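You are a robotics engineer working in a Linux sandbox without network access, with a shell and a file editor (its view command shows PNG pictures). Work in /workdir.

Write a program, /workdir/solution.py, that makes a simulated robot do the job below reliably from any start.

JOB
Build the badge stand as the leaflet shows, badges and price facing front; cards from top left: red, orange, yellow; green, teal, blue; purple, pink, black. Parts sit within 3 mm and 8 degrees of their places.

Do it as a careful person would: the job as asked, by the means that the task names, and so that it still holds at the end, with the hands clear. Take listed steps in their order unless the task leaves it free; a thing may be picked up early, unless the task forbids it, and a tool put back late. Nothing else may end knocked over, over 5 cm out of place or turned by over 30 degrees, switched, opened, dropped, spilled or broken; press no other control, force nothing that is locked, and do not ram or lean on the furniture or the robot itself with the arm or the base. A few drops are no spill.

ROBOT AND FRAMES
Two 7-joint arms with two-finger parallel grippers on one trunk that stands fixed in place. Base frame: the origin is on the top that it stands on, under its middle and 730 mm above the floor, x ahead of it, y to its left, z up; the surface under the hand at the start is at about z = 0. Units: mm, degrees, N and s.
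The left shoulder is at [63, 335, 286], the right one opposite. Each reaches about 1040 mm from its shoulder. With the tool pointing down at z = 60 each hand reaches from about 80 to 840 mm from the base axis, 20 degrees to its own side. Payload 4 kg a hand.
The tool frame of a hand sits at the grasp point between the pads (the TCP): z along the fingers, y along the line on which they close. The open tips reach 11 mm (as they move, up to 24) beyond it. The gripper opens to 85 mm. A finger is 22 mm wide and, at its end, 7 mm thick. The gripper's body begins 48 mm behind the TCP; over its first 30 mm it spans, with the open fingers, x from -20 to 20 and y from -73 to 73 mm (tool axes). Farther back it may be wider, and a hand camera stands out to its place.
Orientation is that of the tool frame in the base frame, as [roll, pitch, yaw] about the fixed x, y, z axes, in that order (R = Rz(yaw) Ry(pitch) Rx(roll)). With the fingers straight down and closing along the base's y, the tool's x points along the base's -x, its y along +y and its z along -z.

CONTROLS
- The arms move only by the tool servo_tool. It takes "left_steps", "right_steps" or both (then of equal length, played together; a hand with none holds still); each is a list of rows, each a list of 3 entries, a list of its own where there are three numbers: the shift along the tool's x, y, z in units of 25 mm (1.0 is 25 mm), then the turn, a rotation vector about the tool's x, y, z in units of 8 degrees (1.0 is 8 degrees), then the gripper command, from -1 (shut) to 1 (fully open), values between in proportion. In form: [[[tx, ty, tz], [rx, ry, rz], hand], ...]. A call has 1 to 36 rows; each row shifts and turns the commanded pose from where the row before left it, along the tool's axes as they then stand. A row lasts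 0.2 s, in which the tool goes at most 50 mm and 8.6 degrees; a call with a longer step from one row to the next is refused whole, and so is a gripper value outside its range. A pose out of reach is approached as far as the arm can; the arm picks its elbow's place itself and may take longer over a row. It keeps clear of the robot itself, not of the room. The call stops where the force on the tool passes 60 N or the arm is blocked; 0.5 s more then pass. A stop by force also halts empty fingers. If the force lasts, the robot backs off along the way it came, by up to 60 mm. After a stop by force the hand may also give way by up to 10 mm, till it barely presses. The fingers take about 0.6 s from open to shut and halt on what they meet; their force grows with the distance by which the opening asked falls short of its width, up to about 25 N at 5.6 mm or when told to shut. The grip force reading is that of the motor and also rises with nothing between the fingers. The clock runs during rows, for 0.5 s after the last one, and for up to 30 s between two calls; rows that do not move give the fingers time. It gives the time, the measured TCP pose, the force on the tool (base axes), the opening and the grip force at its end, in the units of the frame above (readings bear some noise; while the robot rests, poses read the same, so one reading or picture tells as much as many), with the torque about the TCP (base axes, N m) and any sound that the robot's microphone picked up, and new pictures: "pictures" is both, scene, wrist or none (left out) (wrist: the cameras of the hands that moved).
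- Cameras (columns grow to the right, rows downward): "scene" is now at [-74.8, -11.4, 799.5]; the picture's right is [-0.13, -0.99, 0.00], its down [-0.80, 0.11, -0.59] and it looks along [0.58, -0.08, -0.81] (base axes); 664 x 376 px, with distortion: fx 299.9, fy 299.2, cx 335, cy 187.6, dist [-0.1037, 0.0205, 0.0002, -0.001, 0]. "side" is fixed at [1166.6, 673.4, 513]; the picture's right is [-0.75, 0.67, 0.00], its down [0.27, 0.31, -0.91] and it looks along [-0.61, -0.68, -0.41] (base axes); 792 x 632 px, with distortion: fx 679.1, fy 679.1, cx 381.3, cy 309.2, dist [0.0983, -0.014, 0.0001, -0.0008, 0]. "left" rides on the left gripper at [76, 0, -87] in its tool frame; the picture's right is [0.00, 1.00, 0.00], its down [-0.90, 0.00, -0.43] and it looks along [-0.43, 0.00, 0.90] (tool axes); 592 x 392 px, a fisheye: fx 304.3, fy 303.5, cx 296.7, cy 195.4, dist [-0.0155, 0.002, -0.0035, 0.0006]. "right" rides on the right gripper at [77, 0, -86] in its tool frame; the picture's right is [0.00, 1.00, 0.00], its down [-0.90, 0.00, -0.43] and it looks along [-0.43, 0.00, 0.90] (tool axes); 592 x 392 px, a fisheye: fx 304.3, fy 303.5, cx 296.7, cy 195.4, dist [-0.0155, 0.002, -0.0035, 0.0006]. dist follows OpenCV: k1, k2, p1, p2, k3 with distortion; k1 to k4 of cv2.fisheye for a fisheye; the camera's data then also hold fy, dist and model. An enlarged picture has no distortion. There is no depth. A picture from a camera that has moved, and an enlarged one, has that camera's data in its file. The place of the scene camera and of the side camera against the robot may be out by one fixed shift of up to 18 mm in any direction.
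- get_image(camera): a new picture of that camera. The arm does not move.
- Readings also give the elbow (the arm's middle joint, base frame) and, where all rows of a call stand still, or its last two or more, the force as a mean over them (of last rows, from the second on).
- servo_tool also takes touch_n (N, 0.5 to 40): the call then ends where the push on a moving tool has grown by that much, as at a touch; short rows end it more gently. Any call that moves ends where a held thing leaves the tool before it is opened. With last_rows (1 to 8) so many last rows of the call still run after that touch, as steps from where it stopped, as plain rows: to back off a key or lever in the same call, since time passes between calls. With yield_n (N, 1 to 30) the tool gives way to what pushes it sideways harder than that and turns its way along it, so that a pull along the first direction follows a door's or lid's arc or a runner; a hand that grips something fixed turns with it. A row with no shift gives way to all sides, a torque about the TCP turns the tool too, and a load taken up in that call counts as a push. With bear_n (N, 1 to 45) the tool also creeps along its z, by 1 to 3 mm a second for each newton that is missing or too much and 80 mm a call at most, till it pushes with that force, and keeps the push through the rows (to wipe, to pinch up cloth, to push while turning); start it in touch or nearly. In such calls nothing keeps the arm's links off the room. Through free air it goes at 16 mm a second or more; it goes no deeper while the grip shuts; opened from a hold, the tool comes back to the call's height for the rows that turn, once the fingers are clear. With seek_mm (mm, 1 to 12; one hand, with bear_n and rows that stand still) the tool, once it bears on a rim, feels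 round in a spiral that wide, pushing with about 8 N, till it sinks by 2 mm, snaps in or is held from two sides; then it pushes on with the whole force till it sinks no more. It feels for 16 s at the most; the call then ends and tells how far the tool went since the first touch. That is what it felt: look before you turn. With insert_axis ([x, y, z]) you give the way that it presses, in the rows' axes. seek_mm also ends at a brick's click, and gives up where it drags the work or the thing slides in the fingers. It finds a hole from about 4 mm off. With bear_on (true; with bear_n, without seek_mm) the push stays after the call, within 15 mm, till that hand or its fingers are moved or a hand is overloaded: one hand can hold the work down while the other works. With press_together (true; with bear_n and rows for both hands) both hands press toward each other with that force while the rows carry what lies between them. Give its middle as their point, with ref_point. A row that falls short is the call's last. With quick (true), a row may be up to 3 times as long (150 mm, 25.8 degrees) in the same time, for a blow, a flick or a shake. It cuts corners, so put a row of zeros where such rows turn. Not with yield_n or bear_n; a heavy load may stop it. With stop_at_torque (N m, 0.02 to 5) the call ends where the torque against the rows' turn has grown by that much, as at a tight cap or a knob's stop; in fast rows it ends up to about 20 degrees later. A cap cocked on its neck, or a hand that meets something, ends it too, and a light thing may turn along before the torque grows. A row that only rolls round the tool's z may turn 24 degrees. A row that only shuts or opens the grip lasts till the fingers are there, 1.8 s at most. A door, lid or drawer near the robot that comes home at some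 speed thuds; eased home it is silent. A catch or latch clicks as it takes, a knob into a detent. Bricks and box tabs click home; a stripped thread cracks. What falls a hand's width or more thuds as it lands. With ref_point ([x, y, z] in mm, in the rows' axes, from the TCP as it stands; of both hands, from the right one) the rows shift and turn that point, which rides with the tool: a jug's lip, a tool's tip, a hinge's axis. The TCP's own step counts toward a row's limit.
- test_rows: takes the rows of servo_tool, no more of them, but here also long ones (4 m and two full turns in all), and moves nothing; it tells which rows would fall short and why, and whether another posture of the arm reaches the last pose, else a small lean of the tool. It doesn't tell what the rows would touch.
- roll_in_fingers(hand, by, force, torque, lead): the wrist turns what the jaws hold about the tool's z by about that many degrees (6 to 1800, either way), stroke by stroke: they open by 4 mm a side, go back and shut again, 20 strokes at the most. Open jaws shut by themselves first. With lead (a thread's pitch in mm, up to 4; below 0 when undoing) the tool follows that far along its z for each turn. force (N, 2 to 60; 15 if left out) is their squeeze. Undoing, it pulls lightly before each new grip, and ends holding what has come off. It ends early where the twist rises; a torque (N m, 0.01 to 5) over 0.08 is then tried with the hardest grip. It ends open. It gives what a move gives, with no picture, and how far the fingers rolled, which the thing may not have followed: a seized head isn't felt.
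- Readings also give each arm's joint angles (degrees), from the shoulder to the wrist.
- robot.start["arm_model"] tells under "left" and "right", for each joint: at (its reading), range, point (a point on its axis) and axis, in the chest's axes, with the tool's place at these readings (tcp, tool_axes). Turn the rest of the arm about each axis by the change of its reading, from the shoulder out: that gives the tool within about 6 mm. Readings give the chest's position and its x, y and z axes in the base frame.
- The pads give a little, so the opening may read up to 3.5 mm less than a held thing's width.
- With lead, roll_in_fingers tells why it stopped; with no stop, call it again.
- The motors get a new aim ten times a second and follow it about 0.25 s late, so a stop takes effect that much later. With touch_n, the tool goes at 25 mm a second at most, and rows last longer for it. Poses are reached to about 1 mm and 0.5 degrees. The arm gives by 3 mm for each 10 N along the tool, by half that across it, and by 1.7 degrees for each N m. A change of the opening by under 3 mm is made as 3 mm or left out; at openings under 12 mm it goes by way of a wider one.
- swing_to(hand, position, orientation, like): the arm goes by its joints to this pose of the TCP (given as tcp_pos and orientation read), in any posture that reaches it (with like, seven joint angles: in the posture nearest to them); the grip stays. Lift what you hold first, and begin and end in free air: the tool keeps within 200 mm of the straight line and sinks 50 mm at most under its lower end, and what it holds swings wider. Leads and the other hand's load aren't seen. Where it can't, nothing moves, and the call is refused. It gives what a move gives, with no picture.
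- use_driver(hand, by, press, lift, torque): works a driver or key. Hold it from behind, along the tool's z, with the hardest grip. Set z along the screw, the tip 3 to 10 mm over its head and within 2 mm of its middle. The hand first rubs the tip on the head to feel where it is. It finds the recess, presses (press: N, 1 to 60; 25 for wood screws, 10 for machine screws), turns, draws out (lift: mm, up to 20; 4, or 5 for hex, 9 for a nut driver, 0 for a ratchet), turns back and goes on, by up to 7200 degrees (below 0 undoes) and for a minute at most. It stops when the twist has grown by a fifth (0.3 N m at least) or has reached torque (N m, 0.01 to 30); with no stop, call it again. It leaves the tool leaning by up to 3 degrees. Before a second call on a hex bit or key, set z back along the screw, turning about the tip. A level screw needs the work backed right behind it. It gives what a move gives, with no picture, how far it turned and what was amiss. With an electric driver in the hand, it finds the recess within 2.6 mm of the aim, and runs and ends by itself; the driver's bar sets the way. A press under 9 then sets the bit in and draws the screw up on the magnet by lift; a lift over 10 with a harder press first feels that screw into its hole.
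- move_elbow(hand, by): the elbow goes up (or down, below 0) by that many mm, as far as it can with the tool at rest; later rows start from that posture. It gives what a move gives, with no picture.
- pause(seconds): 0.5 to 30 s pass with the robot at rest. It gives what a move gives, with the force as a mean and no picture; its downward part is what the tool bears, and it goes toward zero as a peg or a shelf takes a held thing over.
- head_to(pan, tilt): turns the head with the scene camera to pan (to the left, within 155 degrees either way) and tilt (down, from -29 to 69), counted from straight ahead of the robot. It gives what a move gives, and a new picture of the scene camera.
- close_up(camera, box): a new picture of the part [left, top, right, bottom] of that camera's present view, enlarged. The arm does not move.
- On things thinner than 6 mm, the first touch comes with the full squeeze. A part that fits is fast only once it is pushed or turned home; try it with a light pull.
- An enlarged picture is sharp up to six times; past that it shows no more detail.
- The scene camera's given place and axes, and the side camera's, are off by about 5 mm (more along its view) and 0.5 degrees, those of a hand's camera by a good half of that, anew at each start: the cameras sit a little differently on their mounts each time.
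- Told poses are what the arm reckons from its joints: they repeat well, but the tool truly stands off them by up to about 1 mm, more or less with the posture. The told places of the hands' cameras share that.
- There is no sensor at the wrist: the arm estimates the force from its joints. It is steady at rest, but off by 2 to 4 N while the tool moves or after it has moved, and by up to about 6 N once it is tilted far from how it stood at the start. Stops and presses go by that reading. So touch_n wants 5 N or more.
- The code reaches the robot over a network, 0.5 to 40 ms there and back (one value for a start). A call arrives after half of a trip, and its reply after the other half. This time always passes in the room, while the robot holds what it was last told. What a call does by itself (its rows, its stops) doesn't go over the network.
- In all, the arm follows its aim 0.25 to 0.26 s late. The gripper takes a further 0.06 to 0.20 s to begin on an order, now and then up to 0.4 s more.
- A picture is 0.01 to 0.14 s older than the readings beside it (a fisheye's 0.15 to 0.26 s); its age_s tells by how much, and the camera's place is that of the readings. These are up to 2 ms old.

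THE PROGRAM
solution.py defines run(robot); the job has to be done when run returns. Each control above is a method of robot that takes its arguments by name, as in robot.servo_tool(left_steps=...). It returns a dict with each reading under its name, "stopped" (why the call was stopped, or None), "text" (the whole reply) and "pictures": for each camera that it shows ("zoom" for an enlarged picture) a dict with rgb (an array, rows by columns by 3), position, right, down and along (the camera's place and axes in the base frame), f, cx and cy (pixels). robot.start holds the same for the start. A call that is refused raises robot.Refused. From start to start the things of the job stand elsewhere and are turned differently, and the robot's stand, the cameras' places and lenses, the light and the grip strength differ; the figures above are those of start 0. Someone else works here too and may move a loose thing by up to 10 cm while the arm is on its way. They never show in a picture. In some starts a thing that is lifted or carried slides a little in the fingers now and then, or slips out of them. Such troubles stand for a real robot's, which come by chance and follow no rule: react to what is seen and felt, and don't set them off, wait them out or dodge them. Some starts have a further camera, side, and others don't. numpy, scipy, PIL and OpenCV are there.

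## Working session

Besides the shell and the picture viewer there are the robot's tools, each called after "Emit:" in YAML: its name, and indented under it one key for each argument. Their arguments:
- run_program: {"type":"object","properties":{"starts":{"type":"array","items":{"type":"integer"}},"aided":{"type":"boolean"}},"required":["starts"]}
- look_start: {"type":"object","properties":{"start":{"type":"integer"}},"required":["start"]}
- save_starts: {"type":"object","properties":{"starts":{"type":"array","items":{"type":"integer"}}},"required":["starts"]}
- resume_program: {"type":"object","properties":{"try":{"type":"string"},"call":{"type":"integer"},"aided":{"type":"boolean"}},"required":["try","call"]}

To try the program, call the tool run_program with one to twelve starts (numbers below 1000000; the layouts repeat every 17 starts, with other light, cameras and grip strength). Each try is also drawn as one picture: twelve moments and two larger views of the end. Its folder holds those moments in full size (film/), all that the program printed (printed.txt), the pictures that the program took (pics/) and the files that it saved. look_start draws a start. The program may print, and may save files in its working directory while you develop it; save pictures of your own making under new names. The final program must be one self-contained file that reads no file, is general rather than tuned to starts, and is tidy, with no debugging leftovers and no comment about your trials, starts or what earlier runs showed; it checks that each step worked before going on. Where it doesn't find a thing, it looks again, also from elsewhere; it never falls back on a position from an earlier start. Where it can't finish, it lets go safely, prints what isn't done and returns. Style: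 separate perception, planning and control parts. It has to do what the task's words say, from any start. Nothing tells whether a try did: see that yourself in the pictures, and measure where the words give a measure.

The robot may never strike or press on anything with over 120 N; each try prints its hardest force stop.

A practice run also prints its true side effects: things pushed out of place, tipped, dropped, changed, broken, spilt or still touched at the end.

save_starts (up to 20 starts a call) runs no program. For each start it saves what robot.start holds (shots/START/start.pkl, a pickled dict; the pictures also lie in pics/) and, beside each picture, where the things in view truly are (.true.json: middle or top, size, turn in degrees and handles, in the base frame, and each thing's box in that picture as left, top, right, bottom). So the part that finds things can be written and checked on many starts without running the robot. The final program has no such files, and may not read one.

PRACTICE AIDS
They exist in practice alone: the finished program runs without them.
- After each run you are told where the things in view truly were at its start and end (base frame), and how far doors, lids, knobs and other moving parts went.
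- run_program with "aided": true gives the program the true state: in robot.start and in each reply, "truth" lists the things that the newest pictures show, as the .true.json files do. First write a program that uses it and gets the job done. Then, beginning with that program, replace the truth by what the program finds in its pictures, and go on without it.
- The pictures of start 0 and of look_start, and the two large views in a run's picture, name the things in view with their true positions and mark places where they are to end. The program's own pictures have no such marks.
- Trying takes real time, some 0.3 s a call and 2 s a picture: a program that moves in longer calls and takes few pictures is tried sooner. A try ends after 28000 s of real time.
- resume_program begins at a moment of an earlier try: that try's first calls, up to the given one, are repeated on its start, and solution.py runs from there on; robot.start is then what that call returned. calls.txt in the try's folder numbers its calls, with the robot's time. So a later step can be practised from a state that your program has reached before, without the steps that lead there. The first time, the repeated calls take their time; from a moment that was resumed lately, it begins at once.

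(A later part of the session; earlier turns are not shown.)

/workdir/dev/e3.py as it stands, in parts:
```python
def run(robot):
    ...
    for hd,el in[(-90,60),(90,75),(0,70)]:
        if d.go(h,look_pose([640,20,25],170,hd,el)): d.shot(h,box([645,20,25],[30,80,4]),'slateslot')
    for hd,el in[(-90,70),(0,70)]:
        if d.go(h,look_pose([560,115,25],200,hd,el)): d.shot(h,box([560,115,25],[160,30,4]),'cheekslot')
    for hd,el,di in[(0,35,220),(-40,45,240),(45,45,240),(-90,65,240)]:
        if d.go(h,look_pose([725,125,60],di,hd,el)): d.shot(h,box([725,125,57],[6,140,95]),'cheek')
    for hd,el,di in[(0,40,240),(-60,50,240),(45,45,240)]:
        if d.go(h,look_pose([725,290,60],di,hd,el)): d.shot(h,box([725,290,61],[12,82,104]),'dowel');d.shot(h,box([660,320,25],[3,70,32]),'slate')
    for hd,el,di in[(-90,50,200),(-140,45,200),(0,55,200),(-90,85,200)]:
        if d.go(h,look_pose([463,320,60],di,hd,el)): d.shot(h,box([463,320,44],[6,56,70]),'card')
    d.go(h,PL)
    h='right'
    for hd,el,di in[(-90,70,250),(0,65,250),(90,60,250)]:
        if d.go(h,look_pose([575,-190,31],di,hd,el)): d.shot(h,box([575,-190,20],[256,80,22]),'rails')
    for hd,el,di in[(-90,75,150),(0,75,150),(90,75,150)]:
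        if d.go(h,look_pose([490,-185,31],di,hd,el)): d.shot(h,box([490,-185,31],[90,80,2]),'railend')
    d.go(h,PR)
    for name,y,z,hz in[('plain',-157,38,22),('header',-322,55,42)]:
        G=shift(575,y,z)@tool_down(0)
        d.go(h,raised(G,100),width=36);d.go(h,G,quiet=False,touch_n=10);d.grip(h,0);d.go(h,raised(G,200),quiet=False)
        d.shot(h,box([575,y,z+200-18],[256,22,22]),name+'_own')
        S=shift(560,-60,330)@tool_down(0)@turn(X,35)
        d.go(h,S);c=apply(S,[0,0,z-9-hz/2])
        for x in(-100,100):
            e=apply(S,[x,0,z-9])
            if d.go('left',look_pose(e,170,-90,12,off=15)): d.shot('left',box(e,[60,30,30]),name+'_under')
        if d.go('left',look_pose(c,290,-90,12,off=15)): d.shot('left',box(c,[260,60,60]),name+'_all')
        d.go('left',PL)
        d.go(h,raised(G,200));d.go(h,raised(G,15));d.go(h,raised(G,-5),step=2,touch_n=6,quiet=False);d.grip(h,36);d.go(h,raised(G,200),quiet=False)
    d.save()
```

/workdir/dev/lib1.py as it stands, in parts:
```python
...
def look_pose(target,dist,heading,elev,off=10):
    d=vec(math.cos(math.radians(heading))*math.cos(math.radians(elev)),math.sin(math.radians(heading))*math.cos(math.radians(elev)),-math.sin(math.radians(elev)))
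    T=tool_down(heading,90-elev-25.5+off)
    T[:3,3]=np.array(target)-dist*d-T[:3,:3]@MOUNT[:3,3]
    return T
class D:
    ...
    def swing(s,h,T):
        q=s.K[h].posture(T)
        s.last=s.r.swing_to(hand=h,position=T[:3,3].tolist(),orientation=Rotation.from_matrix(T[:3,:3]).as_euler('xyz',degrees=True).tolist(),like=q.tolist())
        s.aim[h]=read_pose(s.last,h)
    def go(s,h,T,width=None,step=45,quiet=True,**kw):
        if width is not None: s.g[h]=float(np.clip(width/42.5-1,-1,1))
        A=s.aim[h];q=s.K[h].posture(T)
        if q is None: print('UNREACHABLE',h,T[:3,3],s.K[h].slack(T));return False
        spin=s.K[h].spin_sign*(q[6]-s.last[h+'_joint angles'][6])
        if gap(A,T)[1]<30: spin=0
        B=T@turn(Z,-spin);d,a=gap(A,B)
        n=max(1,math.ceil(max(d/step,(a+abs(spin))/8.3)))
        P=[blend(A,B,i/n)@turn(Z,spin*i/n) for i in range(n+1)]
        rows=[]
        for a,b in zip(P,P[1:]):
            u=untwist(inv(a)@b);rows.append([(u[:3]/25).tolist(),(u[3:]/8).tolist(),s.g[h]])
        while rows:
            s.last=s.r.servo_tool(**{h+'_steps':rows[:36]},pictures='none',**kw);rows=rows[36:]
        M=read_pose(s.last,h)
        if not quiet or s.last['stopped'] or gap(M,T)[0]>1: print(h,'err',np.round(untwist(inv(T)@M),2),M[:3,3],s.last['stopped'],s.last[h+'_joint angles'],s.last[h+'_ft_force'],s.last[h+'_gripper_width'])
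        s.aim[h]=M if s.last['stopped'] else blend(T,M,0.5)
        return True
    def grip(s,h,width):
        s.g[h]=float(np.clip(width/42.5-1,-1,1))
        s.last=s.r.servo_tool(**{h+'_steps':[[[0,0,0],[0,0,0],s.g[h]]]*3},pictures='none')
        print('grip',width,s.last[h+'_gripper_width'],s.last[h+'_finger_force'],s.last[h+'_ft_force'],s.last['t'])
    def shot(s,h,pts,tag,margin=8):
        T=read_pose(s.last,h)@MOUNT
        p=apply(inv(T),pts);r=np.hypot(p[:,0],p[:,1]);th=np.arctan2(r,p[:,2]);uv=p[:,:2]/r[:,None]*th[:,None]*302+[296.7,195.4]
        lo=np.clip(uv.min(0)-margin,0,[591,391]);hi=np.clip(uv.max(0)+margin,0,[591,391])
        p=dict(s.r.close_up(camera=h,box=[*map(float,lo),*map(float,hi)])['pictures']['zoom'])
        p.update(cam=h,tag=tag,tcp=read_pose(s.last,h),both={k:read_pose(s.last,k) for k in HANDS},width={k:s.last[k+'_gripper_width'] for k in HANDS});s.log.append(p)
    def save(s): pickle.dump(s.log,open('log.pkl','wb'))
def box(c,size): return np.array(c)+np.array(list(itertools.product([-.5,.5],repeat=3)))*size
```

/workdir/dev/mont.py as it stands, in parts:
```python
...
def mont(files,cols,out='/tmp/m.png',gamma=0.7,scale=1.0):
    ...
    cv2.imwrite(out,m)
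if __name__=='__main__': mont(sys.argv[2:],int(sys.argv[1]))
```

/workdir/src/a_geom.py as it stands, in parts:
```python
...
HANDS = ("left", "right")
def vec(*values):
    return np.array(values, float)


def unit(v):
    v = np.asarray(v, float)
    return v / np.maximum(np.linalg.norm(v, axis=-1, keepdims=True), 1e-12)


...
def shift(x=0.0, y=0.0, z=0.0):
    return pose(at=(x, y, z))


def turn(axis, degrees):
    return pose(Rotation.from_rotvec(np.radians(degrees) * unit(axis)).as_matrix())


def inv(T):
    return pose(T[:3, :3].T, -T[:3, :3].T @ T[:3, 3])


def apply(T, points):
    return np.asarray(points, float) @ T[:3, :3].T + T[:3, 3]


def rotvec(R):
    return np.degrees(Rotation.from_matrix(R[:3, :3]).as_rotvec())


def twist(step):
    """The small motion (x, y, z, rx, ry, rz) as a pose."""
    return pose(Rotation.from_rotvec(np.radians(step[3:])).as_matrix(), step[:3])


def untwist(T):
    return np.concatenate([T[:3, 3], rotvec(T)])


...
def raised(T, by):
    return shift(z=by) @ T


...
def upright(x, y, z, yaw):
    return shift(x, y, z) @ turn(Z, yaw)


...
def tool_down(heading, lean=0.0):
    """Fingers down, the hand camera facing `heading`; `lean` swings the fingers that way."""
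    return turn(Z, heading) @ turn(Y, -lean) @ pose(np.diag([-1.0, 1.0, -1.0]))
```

View /tmp/m.png

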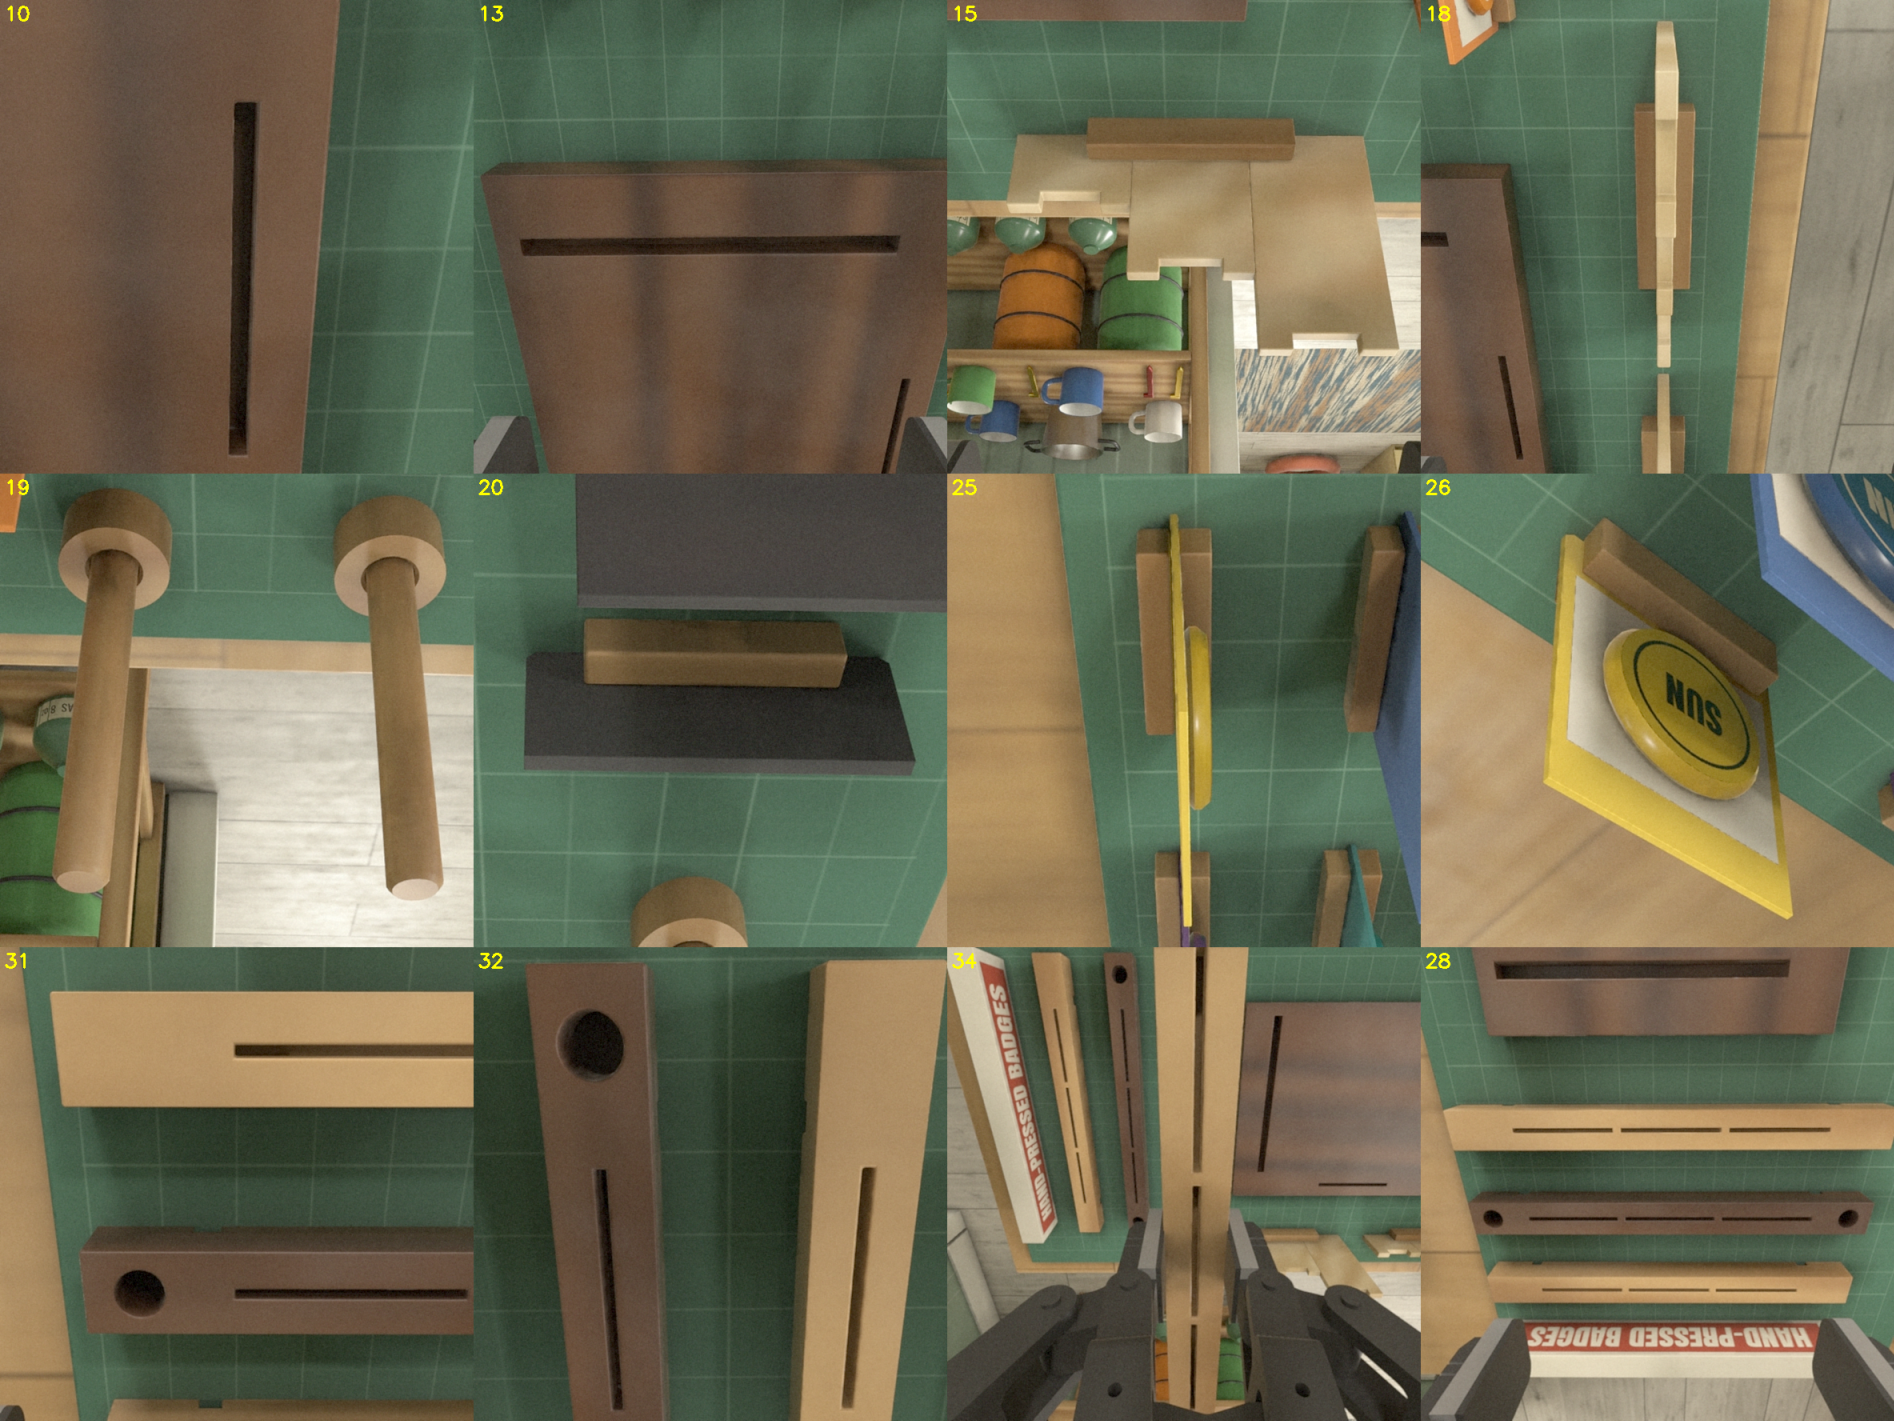

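```bash
cd /workdir; cat > src/b_shape.py <<'E'
# ============================================================================
# Shapes: the edges that a camera can measure and the boxes that fill the room.
# ============================================================================


class Shape:
    """Edges cut into short probes, each with its two faces, plus solid boxes."""

    PROBE = 6.0
    WIDE = 50.0

    def __init__(self):
        self.rows = []
        self.boxes = []
        self.table = None

    def edge(self, a, b, face1, face2, widths=(WIDE, WIDE), dark=(0, 0, 0), trim=0.8):
        """An edge between two faces of the given widths; `dark` points to its darker side."""
        a, b = np.asarray(a, float), np.asarray(b, float)
        length = np.linalg.norm(b - a)
        trim = min(trim / length, 0.25)
        cuts = np.linspace(trim, 1 - trim, max(1, int(length / self.PROBE + 0.37)) + 1)
        for s, t in zip(cuts, cuts[1:]):
            self.rows.append(np.concatenate([a + s * (b - a), a + t * (b - a), face1, face2, dark, widths]))

    def solid(self, low, high):
        low, high = np.asarray(low, float), np.asarray(high, float)
        self.boxes.append(((low + high) / 2, np.abs(high - low) / 2))

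    def plate(self, outline, thickness, foot=True):
        """A plate along x and z; the outline (x, z) runs anticlockwise from the foot's left end."""
        corners = [vec(x, 0, z) for x, z in outline]
        sides = list(zip(corners, corners[1:] + corners[:1]))
        normals = [np.cross(unit(b - a), -Y) for a, b in sides]
        lengths = [np.linalg.norm(b - a) for a, b in sides]
        half = Y * thickness / 2
        for i, (a, b) in enumerate(sides):
            if lengths[i] > 3 and (foot or i > 0):
                for s in (-1, 1):
                    self.edge(a + s * half, b + s * half, normals[i], s * Y, (thickness, self.WIDE))
            if normals[i - 1] @ (b - a) < 0 and (foot or i > 1):
                self.edge(a - half, a + half, normals[i - 1], normals[i], (lengths[i - 1], lengths[i]))

    def frame(self, centre, u, v, face):
        """The four edges of a dark opening, or of a print, with half sides u and v."""
        for side, run in ((u, v), (-u, v), (v, u), (-v, u)):
            yield centre + side - run, centre + side + run, face, -unit(side)

    def slot(self, centre, u, v):
        for a, b, face, inward in self.frame(centre, u, v, Z):
            self.edge(a, b, face, face, dark=inward, trim=0.5)

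    def ring(self, centre, radius, face, hole=False, count=12):
        for angle in np.arange(count) * 2 * math.pi / count:
            out = vec(math.cos(angle), math.sin(angle), 0)
            run = np.cross(Z, out) * radius * 0.2
            mid = centre + out * radius * 0.994
            self.edge(mid - run, mid + run, face, face, dark=-out * hole, trim=0)

    def probes(self, eye):
        """Rows of (start, end, face 1, face 2, dark side, face widths) for an eye in this frame."""
        if self.table is None:
            self.table = np.array(self.rows)
        return self.table

    def corners(self):
        signs = np.array(list(itertools.product((-1, 1), repeat=3)))
        return np.vstack([centre + signs * half for centre, half in self.boxes])


class Rod(Shape):
    """A chamfered round post, whose outline depends on where it is seen from."""

    def __init__(self, radius, length, chamfer):
        super().__init__()
        self.radius, self.length, self.chamfer = radius, length, chamfer
        self.solid((-radius, -radius, 0), (radius, radius, length))

    def probes(self, eye):
        seen = Shape()
        near = unit(vec(eye[0], eye[1], 0))
        side = np.cross(Z, near)
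        grazing = self.radius / max(math.hypot(eye[0], eye[1]), self.radius * 1.01)
        for s in (-1, 1):
            out = self.radius * (grazing * near + s * math.sqrt(1 - grazing ** 2) * side)
            seen.edge(out + Z * 2 * self.chamfer, out + Z * (self.length - 2 * self.chamfer), near, near)
        seen.ring(Z * self.length, self.radius - self.chamfer, Z)
        for angle in np.radians([-50, -25, 0, 25, 50]):
            out = math.cos(angle) * near + math.sin(angle) * side
            steep = eye[2] > math.hypot(eye[0], eye[1])
            mid = out * self.radius + Z * self.chamfer if steep else out * (self.radius - self.chamfer)
            run = np.cross(Z, out) * 0.8
            seen.edge(mid - run, mid + run, out, out, trim=0)
        return seen.probes(eye)


class Body:
    """A thing with a shape and a believed pose."""

    def __init__(self, name, shape, at):
        self.name, self.shape, self.pose = name, shape, at


E
cat > src/c_fit.py <<'E'
class Picture:
    """One picture with its camera; `pose` has the camera's right, down and along as axes."""

    def __init__(self, data, mount=None, screens=()):
        self.rgb = cv2.GaussianBlur(np.asarray(data["rgb"], np.float32), (0, 0), 0.8)
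        self.size = vec(*self.rgb.shape[1::-1])
        axes = Rotation.from_matrix(np.array([data[k] for k in ("right", "down", "along")], float).T)
        self.stance = Body("stance", None, pose(axes.as_matrix(), data["position"]))
        self.mount = mount or Body("mount", None, np.eye(4))
        self.focal = vec(data["f"], data.get("fy") or data["f"])
        self.centre = vec(data["cx"], data["cy"])
        self.lens = data.get("model")
        self.dist = data.get("dist")
        self.screens = list(screens)

    @property
    def pose(self):
        return self.stance.pose @ self.mount.pose

    def project(self, points):
        p = apply(inv(self.pose), points)
        xy, depth = p[..., :2], p[..., 2:]
        if self.lens == "fisheye":
            r = np.maximum(np.linalg.norm(xy, axis=-1, keepdims=True), 1e-9)
            angle = np.arctan2(r, depth)
            xy = xy / r * angle * np.polyval([*self.dist[::-1], 1], np.minimum(angle, 1.3) ** 2)
        else:
            xy = xy / np.maximum(depth, 1e-3)
            if self.lens:
                r2 = np.minimum((xy ** 2).sum(-1, keepdims=True), 3.0)
                xy = xy * (1 + self.dist[0] * r2 + self.dist[1] * r2 ** 2)
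        return xy * self.focal + self.centre - ZOOM_CENTRE * (self.lens is None)

    def holds(self, uv, margin=3.0):
        inside = ((uv > margin) & (uv < self.size - 1 - margin)).all(-1)
        if self.lens == "fisheye":
            inside &= np.linalg.norm((uv - self.centre) / self.focal, axis=-1) < 1.0
        return inside

    def sample(self, uv, image=None):
        flat = uv.reshape(-1, uv.shape[-2], 2).astype(np.float32)
        image = self.rgb if image is None else image
        out = cv2.remap(image, flat, None, cv2.INTER_LINEAR, borderMode=cv2.BORDER_REPLICATE)
        return out.reshape(*uv.shape[:-1], *image.shape[2:])


ZOOM_CENTRE = 0.5


def hidden(points, eye, body, grow):
    """Which of the points the body hides from the eye."""
    back = inv(body.pose)
    start, end = apply(back, points), apply(back, eye)
    ray = end - start
    ray[np.abs(ray) < 1e-6] = 1e-6
    covered = np.zeros(len(points), bool)
    for centre, half in body.shape.boxes:
        t1, t2 = (centre - half - grow - start) / ray, (centre + half + grow - start) / ray
        enter, leave = np.minimum(t1, t2).max(1), np.maximum(t1, t2).min(1)
        covered |= (enter < leave) & (leave > 0) & (enter < 1)
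    return covered


class Probes:
    """The pieces of one body's edges that one picture shows."""

    def __init__(self, picture, body, others):
        self.picture, self.body = picture, body
        eye = picture.pose[:3, 3]
        local_eye = apply(inv(body.pose), eye)
        rows = body.shape.probes(local_eye)
        mid = (rows[:, 0:3] + rows[:, 3:6]) / 2
        distance = np.linalg.norm(local_eye - mid, axis=1)
        facing = (rows[:, 6:12].reshape(-1, 2, 3) * unit(local_eye - mid)[:, None]).sum(-1)
        breadth = facing * rows[:, 15:17] * (picture.focal[0] / distance)[:, None]
        sliver = (facing.min(1) > 0) & (breadth.min(1) < 3.5)
        a, b, mid = (apply(body.pose, p) for p in (rows[:, 0:3], rows[:, 3:6], mid))
        ua, ub = picture.project(a), picture.project(b)
        keep = (facing.max(1) > 0.05) & ~sliver & picture.holds(ua) & picture.holds(ub)
        keep &= np.linalg.norm(ub - ua, axis=1) > 0.25 * np.linalg.norm(b - a, axis=1) * picture.focal[0] / distance
        for other in list(others) + picture.screens:
            if keep.any() and not (other is body and isinstance(body.shape, Rod)):
                grow = -0.2 if other is body else 0.6
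                keep[keep] = ~(hidden(a[keep], eye, other, grow) | hidden(b[keep], eye, other, grow))
        self.keep, self.mid, self.ends = keep, mid[keep], (ua[keep], ub[keep])
        self.uv = picture.project(self.mid)
        self.normal = unit(ub - ua)[keep][:, ::-1] * vec(-1, 1)
        self.per_mm = picture.focal[0] / distance[keep]
        self.slope = np.stack([((picture.project(self.mid + 0.1 * axis) - self.uv) * self.normal).sum(1) / 0.1
                               for axis in (X, Y, Z)], 1)
        self.dark = np.sign(((rows[keep, 12:15] @ body.pose[:3, :3].T) * self.slope).sum(1))

    def __len__(self):
        return len(self.mid)

    def jacobian(self, frame):
        """Pixels across the edge for each mm and degree that the points move in `frame`."""
        R = frame[:3, :3]
        return np.hstack([self.slope @ R, np.radians(np.cross(self.mid - frame[:3, 3], self.slope)) @ R])

    def steps(self, reach, count):
        """The strongest steps in colour across each probe: their offsets in pixels and strengths (0 to 1)."""
        offsets = np.arange(-math.ceil(reach.max()) - 2, math.ceil(reach.max()) + 3)
        along = np.linspace(0, 1, 7)[None, :, None, None]
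        a, b = (e[:, None, None] for e in self.ends)
        uv = a + along * (b - a) + offsets[:, None] * self.normal[:, None, None]
        colour = self.picture.sample(uv).mean(1)
        change = (colour[:, 2:] - colour[:, :-2]) / (colour[:, 1:-1].mean(-1, keepdims=True) + 25)
        plain = np.sqrt((change ** 2).mean(-1))
        signed = np.maximum(-self.dark[:, None] * change.mean(-1), 0)
        force = np.where(self.dark[:, None] == 0, plain, signed)
        before, here, after = force[:, :-2], force[:, 1:-1], force[:, 2:]
        peak = (here > before) & (here >= after) & (np.abs(offsets[2:-2]) <= reach[:, None])
        where = offsets[2:-2] + 0.5 * (after - before) / np.maximum(2 * here - before - after, 1e-9)
        strength = peak * here ** 2 / (here ** 2 + 0.05 ** 2) * (here > 0.02)
        best = np.argsort(-strength * np.exp(-(offsets[2:-2] / reach[:, None]) ** 2), axis=1)[:, :count]
        return np.take_along_axis(where * peak, best, 1), np.take_along_axis(strength, best, 1)


class Fit:
    """Moves bodies and cameras until the bodies' edges lie on the edges in the pictures.

    `free` maps each frame that may move (a body, a picture's stance, a camera's mount) to how
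    unsure it is: six spreads along and about its own axes, or a covariance.  Bodies that are
    not free pin the pictures down; `others` only hide things.
    """

    def __init__(self, pictures, bodies, free, others=(), starts=24):
        self.pictures, self.bodies = pictures, list(bodies)
        self.others = self.bodies + [b for b in others if b not in self.bodies]
        self.slots = {frame: slice(6 * i, 6 * i + 6) for i, frame in enumerate(free)}
        self.prior = np.zeros((6 * len(free), 6 * len(free)))
        for frame, spread in free.items():
            spread = np.asarray(spread, float)
            self.prior[self.slots[frame], self.slots[frame]] = spread if spread.ndim == 2 else np.diag(spread ** 2)
        self.prior += 1e-8 * np.eye(len(self.prior))
        self.origin = {frame: frame.pose.copy() for frame in free}
        self.cover = self.prior
        self.shown = {body: 0 for body in self.bodies}
        self.support = {body: 0.0 for body in self.bodies}
        for share, count in ((1.0, starts), (0.2, 4), (0.0, 1)):
            self.improve(share, count)

    def improve(self, share, starts):
        self.sets = [p for picture in self.pictures for body in self.bodies
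                     if len(p := Probes(picture, body, self.others))]
        if not self.sets:
            return
        rows = [self.rows(p) for p in self.sets]
        J = np.vstack(rows)
        doubt = [share * np.sqrt(((r @ self.prior) * r).sum(1)) for r in rows]
        found = [p.steps(np.minimum(2.5 * d + 4, 70), 8 if share else 3) for p, d in zip(self.sets, doubt)]
        where, strength = (np.vstack(part) for part in zip(*found))
        noise = np.concatenate([np.hypot(0.6, 0.1 * p.per_mm) for p in self.sets])
        doubt = np.concatenate(doubt)
        moved = np.concatenate([untwist(inv(self.origin[f]) @ f.pose) for f in self.slots])
        pull = np.linalg.inv(self.prior)
        guesses = np.random.default_rng(0).normal(size=(starts, len(pull))) @ np.linalg.cholesky(self.prior).T
        guesses *= 0.8 * share
        guesses[0] = 0
        best = None
        for step in guesses:
            for heat in (0.5, 0.35, 0.25, 0.17, 0.11, 0.07, 0.04, 0.02, 0, 0, 0):
                width = np.hypot(noise, heat * doubt)
                vote = strength * np.exp(-0.5 * ((where - (J @ step)[:, None]) / (1.3 * width[:, None])) ** 2)
                total = vote.sum(1)
                aim = (vote * where).sum(1) / (total + 1e-9)
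                weight = total / (total + 0.3) / width ** 2 / 3
                normal = J.T @ (J * weight[:, None]) + pull
                step = np.linalg.solve(normal, J.T @ (weight * aim) - pull @ moved)
            score = vote.max(1).sum() - 0.5 * (step + moved) @ pull @ (step + moved)
            if best is None or score > best[0]:
                best = score, step, normal, vote.max(1), weight, aim - J @ step, J
        self.score, step, normal, match, self.weight, self.residual, self.J = best
        self.cover = np.linalg.inv(normal)
        for frame, slot in self.slots.items():
            frame.pose = frame.pose @ twist(step[slot])
        owner = np.concatenate([[self.bodies.index(p.body)] * len(p) for p in self.sets])
        for i, body in enumerate(self.bodies):
            self.shown[body] = int((owner == i).sum())
            self.support[body] = float(match[owner == i].mean()) if self.shown[body] else 0.0

    def rows(self, probes):
        J = np.zeros((len(probes), len(self.prior)))
        picture = probes.picture
        for frame, at, sign in ((probes.body, probes.body.pose, 1), (picture.stance, picture.stance.pose, -1),
                                (picture.mount, picture.pose, -1)):
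            if frame in self.slots:
                J[:, self.slots[frame]] = sign * probes.jacobian(at)
        return J

    def covariance(self, frame):
        return self.cover[self.slots[frame], self.slots[frame]]

    def spread(self, frame):
        return np.sqrt(np.diag(self.covariance(frame)))


E
cat > dev/viz.py <<'E'
import cv2,numpy as np,sys
sys.path.insert(0,'/workdir/dev');from mont import mont
def load(*names):
    g={}
    exec(''.join(open(f'/workdir/src/{n}.py').read() for n in names),g);return g
def overlay(g,pic,bodies,others=(),label='',up=1):
    im=np.clip(pic.rgb[...,::-1],0,255).astype(np.uint8).copy()
    if up>1: im=cv2.resize(im,None,fx=up,fy=up,interpolation=cv2.INTER_CUBIC)
    for b in bodies:
        p=g['Probes'](pic,b,list(bodies)+list(others))
        for a,c in zip(*p.ends):
            m=(a+c)/2;a=m+(a-m)*.5;c=m+(c-m)*.5
            cv2.line(im,tuple(int(v) for v in ((a+.5)*up-.5)*16),tuple(int(v) for v in ((c+.5)*up-.5)*16),(255,0,255),1,cv2.LINE_AA,4)
    cv2.putText(im,label,(5,22),0,.7,(0,255,255),2)
    return im
E
cat > /tmp/t.py <<'E'
import sys,pickle;sys.path.insert(0,'/workdir/dev');from viz import *
g=load('a_geom','b_shape','c_fit');globals().update(g)
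L=pickle.load(open('runs/005_start0/log.pkl','rb'))
# metric rectified views for first guesses of the sizes
def rect(i,o,u,v,w,h,s=3):
    p=Picture(L[i]);a,b=np.meshgrid(np.arange(w*s)/s,np.arange(h*s)/s)
    im=p.sample(p.project(vec(*o)+a[...,None]*u+b[...,None]*v))[...,::-1].astype(np.uint8).copy()
    for k in range(0,w,10): cv2.line(im,(k*s,0),(k*s,6 if k%50 else 16),(0,255,255))
    for k in range(0,h,10): cv2.line(im,(0,k*s),(6 if k%50 else 16,k*s),(0,255,255))
    return im
mont([rect(1,(460,-120,25),Y,X,280,220,2),rect(15,(722,40,120),Y,-Z,170,120,4),rect(26,(465,280,90),Y,-Z,90,90,5),rect(29,(430,-240,31),X,Y,290,110,2)],2)
E
python3 /tmp/t.py
```

```text
(no output)
```

View /tmp/m.png

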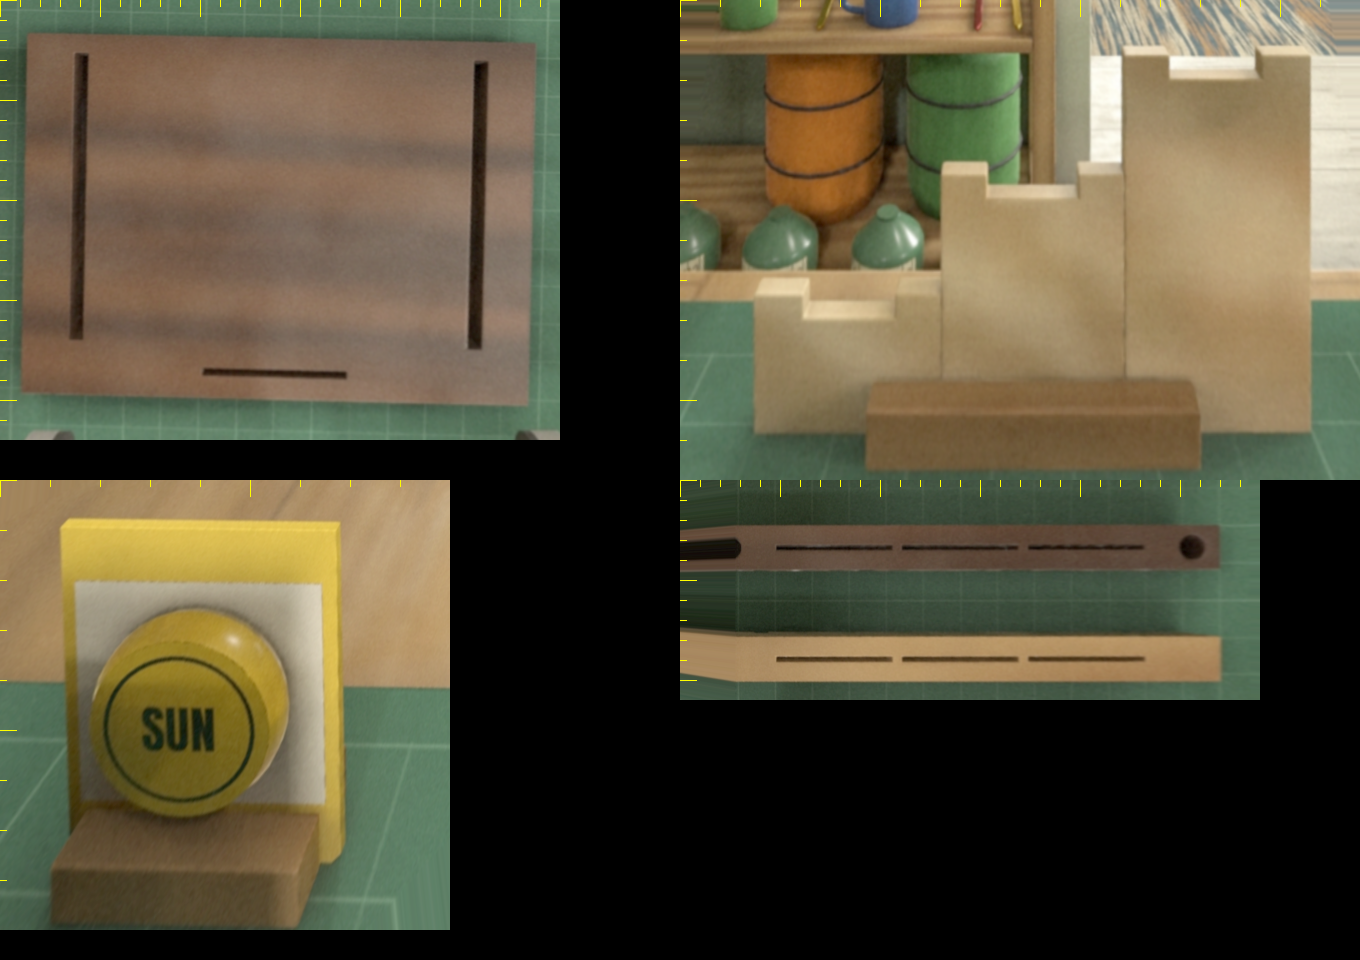

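```bash
cd /workdir; cat > dev/dims.py <<'E'
import sys,pickle,time;sys.path.insert(0,'/workdir/dev');from viz import *
g=load('a_geom','b_shape','c_fit');globals().update(g)
np.set_printoptions(precision=2,suppress=True,linewidth=160)
d=dict(bl=180,bw=254,bh=16,sx=-8.5,sy=100,sl=143,sw=7,px=78,pl=72,pw=4,
 cl=140,ct=6,h1=35,h2=65,h3=95,st=23,pitch=46,nw=23,nd=6,
 rl=256,rw=22,rh=22,rs=58,rsw=2.5,rp=63,hx=114,hr=6.5,rnx=100,rnw=7,rnd=5,
 kt=1.5,kw=56,kh=70,kc=1.5,lw=50,l0=14,l1=58,dr=6,dl=104,dc=1.5,pt=3,pw2=70,ph=32,pc=1.5)
def base():
    s=Shape();a,b=d['bl']/2,d['bw']/2
    s.plate([(-a,-d['bh']),(a,-d['bh']),(a,0),(-a,0)],2*b,foot=False);s.solid((-a,-b,-d['bh']),(a,b,0))
    for y in(-1,1): s.slot(vec(d['sx'],y*d['sy'],0),X*d['sl']/2,Y*d['sw']/2)
    s.slot(vec(d['px'],0,0),X*d['pw']/2,Y*d['pl']/2);return s
def cheek():
    s=Shape();a=d['cl']/2;o=[(-a,0),(a,0)];ends=[a,d['st'],-d['st'],-a];t=d['ct']/2
    for i,h in enumerate([d['h1'],d['h2'],d['h3']]):
        c=d['pitch']*(1-i);w=d['nw']/2;n=h-d['nd']
        o+=[(ends[i],h),(c+w,h),(c+w,n),(c-w,n),(c-w,h),(ends[i+1],h)]
        s.solid((ends[i],-t,0),(-a,t,n));s.solid((ends[i],-t,0),(c+w,t,h));s.solid((c-w,-t,0),(ends[i+1],t,h))
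    s.plate(o,d['ct']);return s
def rail(drilled=False):
    s=Shape();a=d['rl']/2;h=d['rh'];o=[(-a,0)]
    for x in(-d['rnx'],d['rnx']): o+=[(x-d['rnw']/2,0),(x-d['rnw']/2,d['rnd']),(x+d['rnw']/2,d['rnd']),(x+d['rnw']/2,0)]
    s.plate(o+[(a,0),(a,h),(-a,h)],d['rw']);s.solid((-a,-d['rw']/2,0),(a,d['rw']/2,h))
    for x in(-1,0,1): s.slot(vec(x*d['rp'],0,h),X*d['rs']/2,Y*d['rsw']/2)
    if drilled:
        for x in(-1,1): s.ring(vec(x*d['hx'],0,h),d['hr'],Z,hole=True)
    return s
def sheet(w,h,t,c):
    s=Shape();a=w/2;s.plate([(-a+c,0),(a-c,0),(a,c),(a,h),(-a,h),(-a,c)],t);s.solid((-a,-t/2,0),(a,t/2,h));return s
def card():
    s=sheet(d['kw'],d['kh'],d['kt'],d['kc'])
    for a,b,f,i in s.frame(vec(0,-d['kt']/2,(d['l0']+d['l1'])/2),X*d['lw']/2,Z*(d['l1']-d['l0'])/2,-Y): s.edge(a,b,f,f)
    s.solid((-17,-5.5,19),(17,0,53));return s
make=dict(base=base,cheek=cheek,plain=rail,drilled=lambda:rail(True),card=card,slate=lambda:sheet(d['pw2'],d['ph'],d['pt'],d['pc']),dowel=lambda:Rod(d['dr'],d['dl'],d['dc']))
def holder(at,l,w,h):
    s=Shape();s.solid((-l/2,-w/2,0),(l/2,w/2,h));return Body('holder',s,at)
def report(F,bodies,keys):
    cols=[]
    for k in keys:
        d[k]+=1e-3;sh={b:make[b.name]() for b in bodies};d[k]-=1e-3;c=[]
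        for p in F.sets:
            e=apply(inv(p.body.pose),p.picture.pose[:3,3]);r0=p.body.shape.probes(e);r1=sh[p.body].probes(e)
            if r0.shape!=r1.shape: c.append(np.zeros(len(p)));continue
            dm=((r1-r0)[:,0:3]+(r1-r0)[:,3:6])[p.keep]/2e-3
            c.append((dm@p.body.pose[:3,:3].T*p.slope).sum(1))
        cols.append(np.concatenate(c))
    A=np.hstack([F.J,np.array(cols).T]);n=F.J.shape[1];P=np.eye(A.shape[1])/4;P[:n,:n]=np.linalg.inv(F.prior)
    N=A.T@(A*F.weight[:,None])+P;x=np.linalg.solve(N,A.T@(F.weight*F.residual)*np.r_[np.zeros(n),np.ones(len(keys))]);s=np.sqrt(np.diag(np.linalg.inv(N)))
    return x[n:],s[n:]
def refine(pics,bodies,free,keys,others=(),it=4):
    for i in range(it):
        if i:
            for f in free: f.pose=F.origin[f] if f.name in('stance','mount') and False else f.pose
        F=Fit(pics,bodies,free,others,starts=12 if i==0 else 1)
        x,s=report(F,bodies,keys)
        for k,v in zip(keys,x): d[k]+=v
        for b in bodies: b.shape=make[b.name]()
        if i==0: free={f:np.minimum(v,[.5,.5,.5,.2,.2,.2]) for f,v in free.items()}
    print(' '.join(f'{k}={d[k]:.2f}±{e:.2f}' for k,e in zip(keys,s)));print([(b.name,round(F.support[b],2),b.pose[:3,3],rotvec(b.pose)) for b in bodies],'rms',np.sqrt((F.weight*F.residual**2).sum()/F.weight.sum()))
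    return F
if __name__=='__main__':
    L=pickle.load(open('runs/005_start0/log.pkl','rb'))
    M={h:Body('mount',None,np.eye(4)) for h in HANDS};P=[Picture(p,M[p['cam']]) for p in L]
    ST=[.6,.6,.6,.06,.06,.06];MT=[3,3,3,.4,.4,.4]
    B=Body('base',base(),upright(569,19,25,-1.2))
    pics=P[:15];s0=[p.stance.pose.copy() for p in pics]
    for p in pics:
        F=Fit([p],[B],{p.stance:[4,4,4,.4,.4,.4]});
    s1=[p.stance.pose.copy() for p in pics]
    from scipy.optimize import least_squares
    def res(x):
        return np.concatenate([untwist(inv(a@twist(x[6:12] if L[i]['cam']=='left' else x[12:]))@B.pose@twist(x[:6])@inv(B.pose)@b)/[.6,.6,.6,.15,.15,.15] for i,(a,b) in enumerate(zip(s0,s1))]+[x[6:]/(MT*2)])
    x=least_squares(res,np.zeros(18)).x;print(x)
    B.pose=B.pose@twist(x[:6]);M['left'].pose=twist(x[6:12]);M['right'].pose=twist(x[12:])
    for p,a in zip(pics,s0): p.stance.pose=a.copy()
    F=refine(pics,[B],{B:[1,1,1,.01,.01,.3],**{m:[1,1,1,.2,.2,.2] for m in M.values()},**{p.stance:ST for p in pics}},['bl','bw','sx','sy','sl','sw','px','pl','pw'])
    for h in HANDS: print(h,untwist(M[h].pose))
    for p,a in zip(pics,s0): u=untwist(inv(a)@p.stance.pose);print(a[:3,:3]@u[:3],a[:3,:3]@u[3:])
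    out=[overlay(g,P[0],[B]),overlay(g,P[10],[B])]
    def job(ids,bodies,keys,others=(),sp=[2,2,2,1,1,1]):
        pics=[P[i] for i in ids];refine(pics,bodies,{**{b:sp for b in bodies},**{p.stance:ST for p in pics}},keys,others)
        out.extend(overlay(g,p,bodies,others) for p in pics[:2])
    T=upright(725,125,9,-90);job([15,16,17,18],[Body('cheek',cheek(),T)],['ct','h1','h2','st','pitch','nw','nd'],[holder(T,82,25,15)])
    job([32,28,29,30,31,33],[Body('plain',rail(),upright(575,-157,9,0)),Body('drilled',rail(True),upright(575,-212,9,0))],['rw','rs','rsw','rp','hx','hr','rnx','rnw','rnd'])
    T=upright(464,320,9,90);job([25,26,27],[Body('card',card(),T@turn(X,2.3))],['kt','lw','l0','l1'],[holder(T,48,19,13)])
    T=upright(660,320,9,90);job([20,22,24],[Body('slate',make['slate'](),T)],['pt','pw2','ph'],[holder(T,50,20,12)])
    job([19,21,23],[Body('dowel',make['dowel'](),upright(725,y,9,0)) for y in(255,325)],['dr','dc'],[holder(upright(725,y,9,0),28,28,18) for y in(255,325)],[2,2,2,1,1,.01])
    mont(out,4,scale=.8)
E
time python3 dev/dims.py
```

```text
[-1.59 -3.09  5.88 -0.03  0.    1.26 -2.17  0.05 -4.91 -0.23  0.09 -0.2  -4.19  5.1   0.61  0.07 -0.03 -0.02]
bl=180.88±0.29 bw=253.84±0.41 sx=-9.14±0.09 sy=99.54±0.16 sl=143.29±0.29 sw=6.44±0.04 px=77.19±0.13 pl=72.03±0.24 pw=3.30±0.05
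[('base', 0.86, array([567.84,  16.03,  30.47]), array([-0.01,  0.01,  0.34]))] rms 0.33828717037578565
left [-2.03 -0.63 -4.65 -0.36  0.04 -0.29]
right [-4.75  5.24  1.49  0.13  0.12 -0.26]
[-0.56 -0.84 -0.69] [0.04 0.04 0.09]
[-0.79 -0.9  -0.01] [-0.13  0.04  1.14]
[0.01 0.69 0.2 ] [-0.01 -0.1   0.13]
[ 0.92 -0.    1.33] [ 0.03 -0.07 -0.86]
[-0.11  1.2  -0.86] [-0.02  0.04 -0.44]
[-0.42 -1.1  -0.17] [-0.13  0.    0.01]
[-0.96  0.03  0.14] [-0.04  0.1  -0.01]
[-0.34 -0.89 -0.14] [-0.13 -0.05  0.05]
[-0.99 -0.34  0.53] [-0.05 -0.02 -0.07]
[-0.4  -0.39 -1.  ] [-0.12 -0.03  0.02]
[ 0.77 -0.35  0.22] [-0.01 -0.03  0.02]
[ 0.63  0.78 -0.11] [ 0.02 -0.03  0.06]
[1.2  0.44 0.1 ] [-0.03 -0.04  0.11]
[ 0.47  0.47 -0.83] [-0.02 -0.2  -0.67]
[0.21 1.17 1.41] [-0.02 -0.07  0.42]
ct=6.10±0.07 h1=34.74±0.17 h2=64.88±0.12 st=23.11±0.07 pitch=46.00±0.10 nw=23.42±0.15 nd=6.07±0.10
[('cheek', 0.64, array([723.16, 125.69,  11.97]), array([ -0.69,  -0.31, -89.72]))] rms 0.5896584019873328
rw=22.18±0.04 rs=57.07±0.17 rsw=2.18±0.04 rp=62.16±0.10 hx=114.21±0.08 hr=6.03±0.04 rnx=99.81±0.22 rnw=8.01±0.42 rnd=5.39±0.49
[('plain', 0.82, array([ 574.75, -155.39,   13.8 ]), array([0.4 , 0.13, 0.3 ])), ('drilled', 0.8, array([ 575.08, -210.75,   13.7 ]), array([-0.68,  0.14,  0.26]))] rms 0.46698381666512684
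kt=1.59±0.08 lw=50.18±0.22 l0=14.59±0.73 l1=58.88±0.19
[('card', 0.56, array([461.4 , 321.47,  11.56]), array([ 1.38,  1.92, 89.96]))] rms 0.6851273813364137
pt=2.95±0.05 pw2=69.74±0.25 ph=32.41±0.47
[('slate', 0.66, array([655.66, 321.34,  10.78]), array([ 1.04, -0.02, 90.21]))] rms 0.6710162833592458
dr=6.02±0.03 dc=1.11±0.06
[('dowel', 0.7, array([721.64, 256.74,   9.61]), array([0.72, 0.31, 0.  ])), ('dowel', 0.76, array([720.9 , 326.71,  11.06]), array([ 0.47,  0.51, -0.  ]))] rms 0.5270037773084181
real	0m7.384s
user	0m10.156s
sys	0m0.718s
```

```bash
cd /workdir; sed -i "s|        while rows:|        rows+=[[[0,0,0],[0,0,0],s.g[h]]]*4\n        while rows:|" dev/lib1.py
python3 - <<'E'
s=open('/workdir/dev/e3.py').read()
s=s.replace("G=shift(575,y,z)@tool_down(0)","G=shift(575,y,z)@tool_down(180)").replace("S=shift(560,-60,330)@tool_down(0)@turn(X,35)","S=shift(520,-80,300)@tool_down(180)@turn(X,-45)")
s=s.replace("look_pose(e,170,-90,12,off=15)","look_pose(e,170,-90,5,off=15)").replace("look_pose(c,290,-90,12,off=15)","look_pose(c,290,-90,5,off=15)")
s=s.replace("(0,55,200),(-90,85,200)","(-20,55,200),(-90,85,200)")
s=s.replace("    d.save()","""    h='left';G=shift(463.5,320,79+12)@tool_down(-90)
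    d.go(h,raised(G,100),width=16);d.go(h,G,quiet=False,touch_n=10);d.grip(h,0);d.go(h,raised(G,80),quiet=False)
    d.shot(h,box([463,320,44+80],[6,56,70]),'card_own')
    S=shift(480,120,260)@tool_down(0);d.go(h,S);c=apply(S,[0,0,47])
    for hd,el,di in[(90,15,170),(130,15,170)]:
        if d.go('right',look_pose(c,di,hd,el)): d.shot('right',box(c,[56,6,70]),'card_obs')
    if d.go('right',look_pose(c+Z*80,300,90,15)): d.shot('right',box(c+Z*90,[150,60,240]),'hand_obs')
    d.go(h,S@turn(Z,90));d.shot('right',box(c+Z*90,[150,60,240]),'hand_obs')
    d.go(h,S@turn(Z,180));d.shot('right',box(c,[56,6,70]),'card_obs')
    d.save()""")
open('/workdir/dev/e3.py','w').write(s)
E
cat src/a_geom.py src/d_kin.py dev/lib1.py dev/e3.py > solution.py
```

```text
(no output)
```

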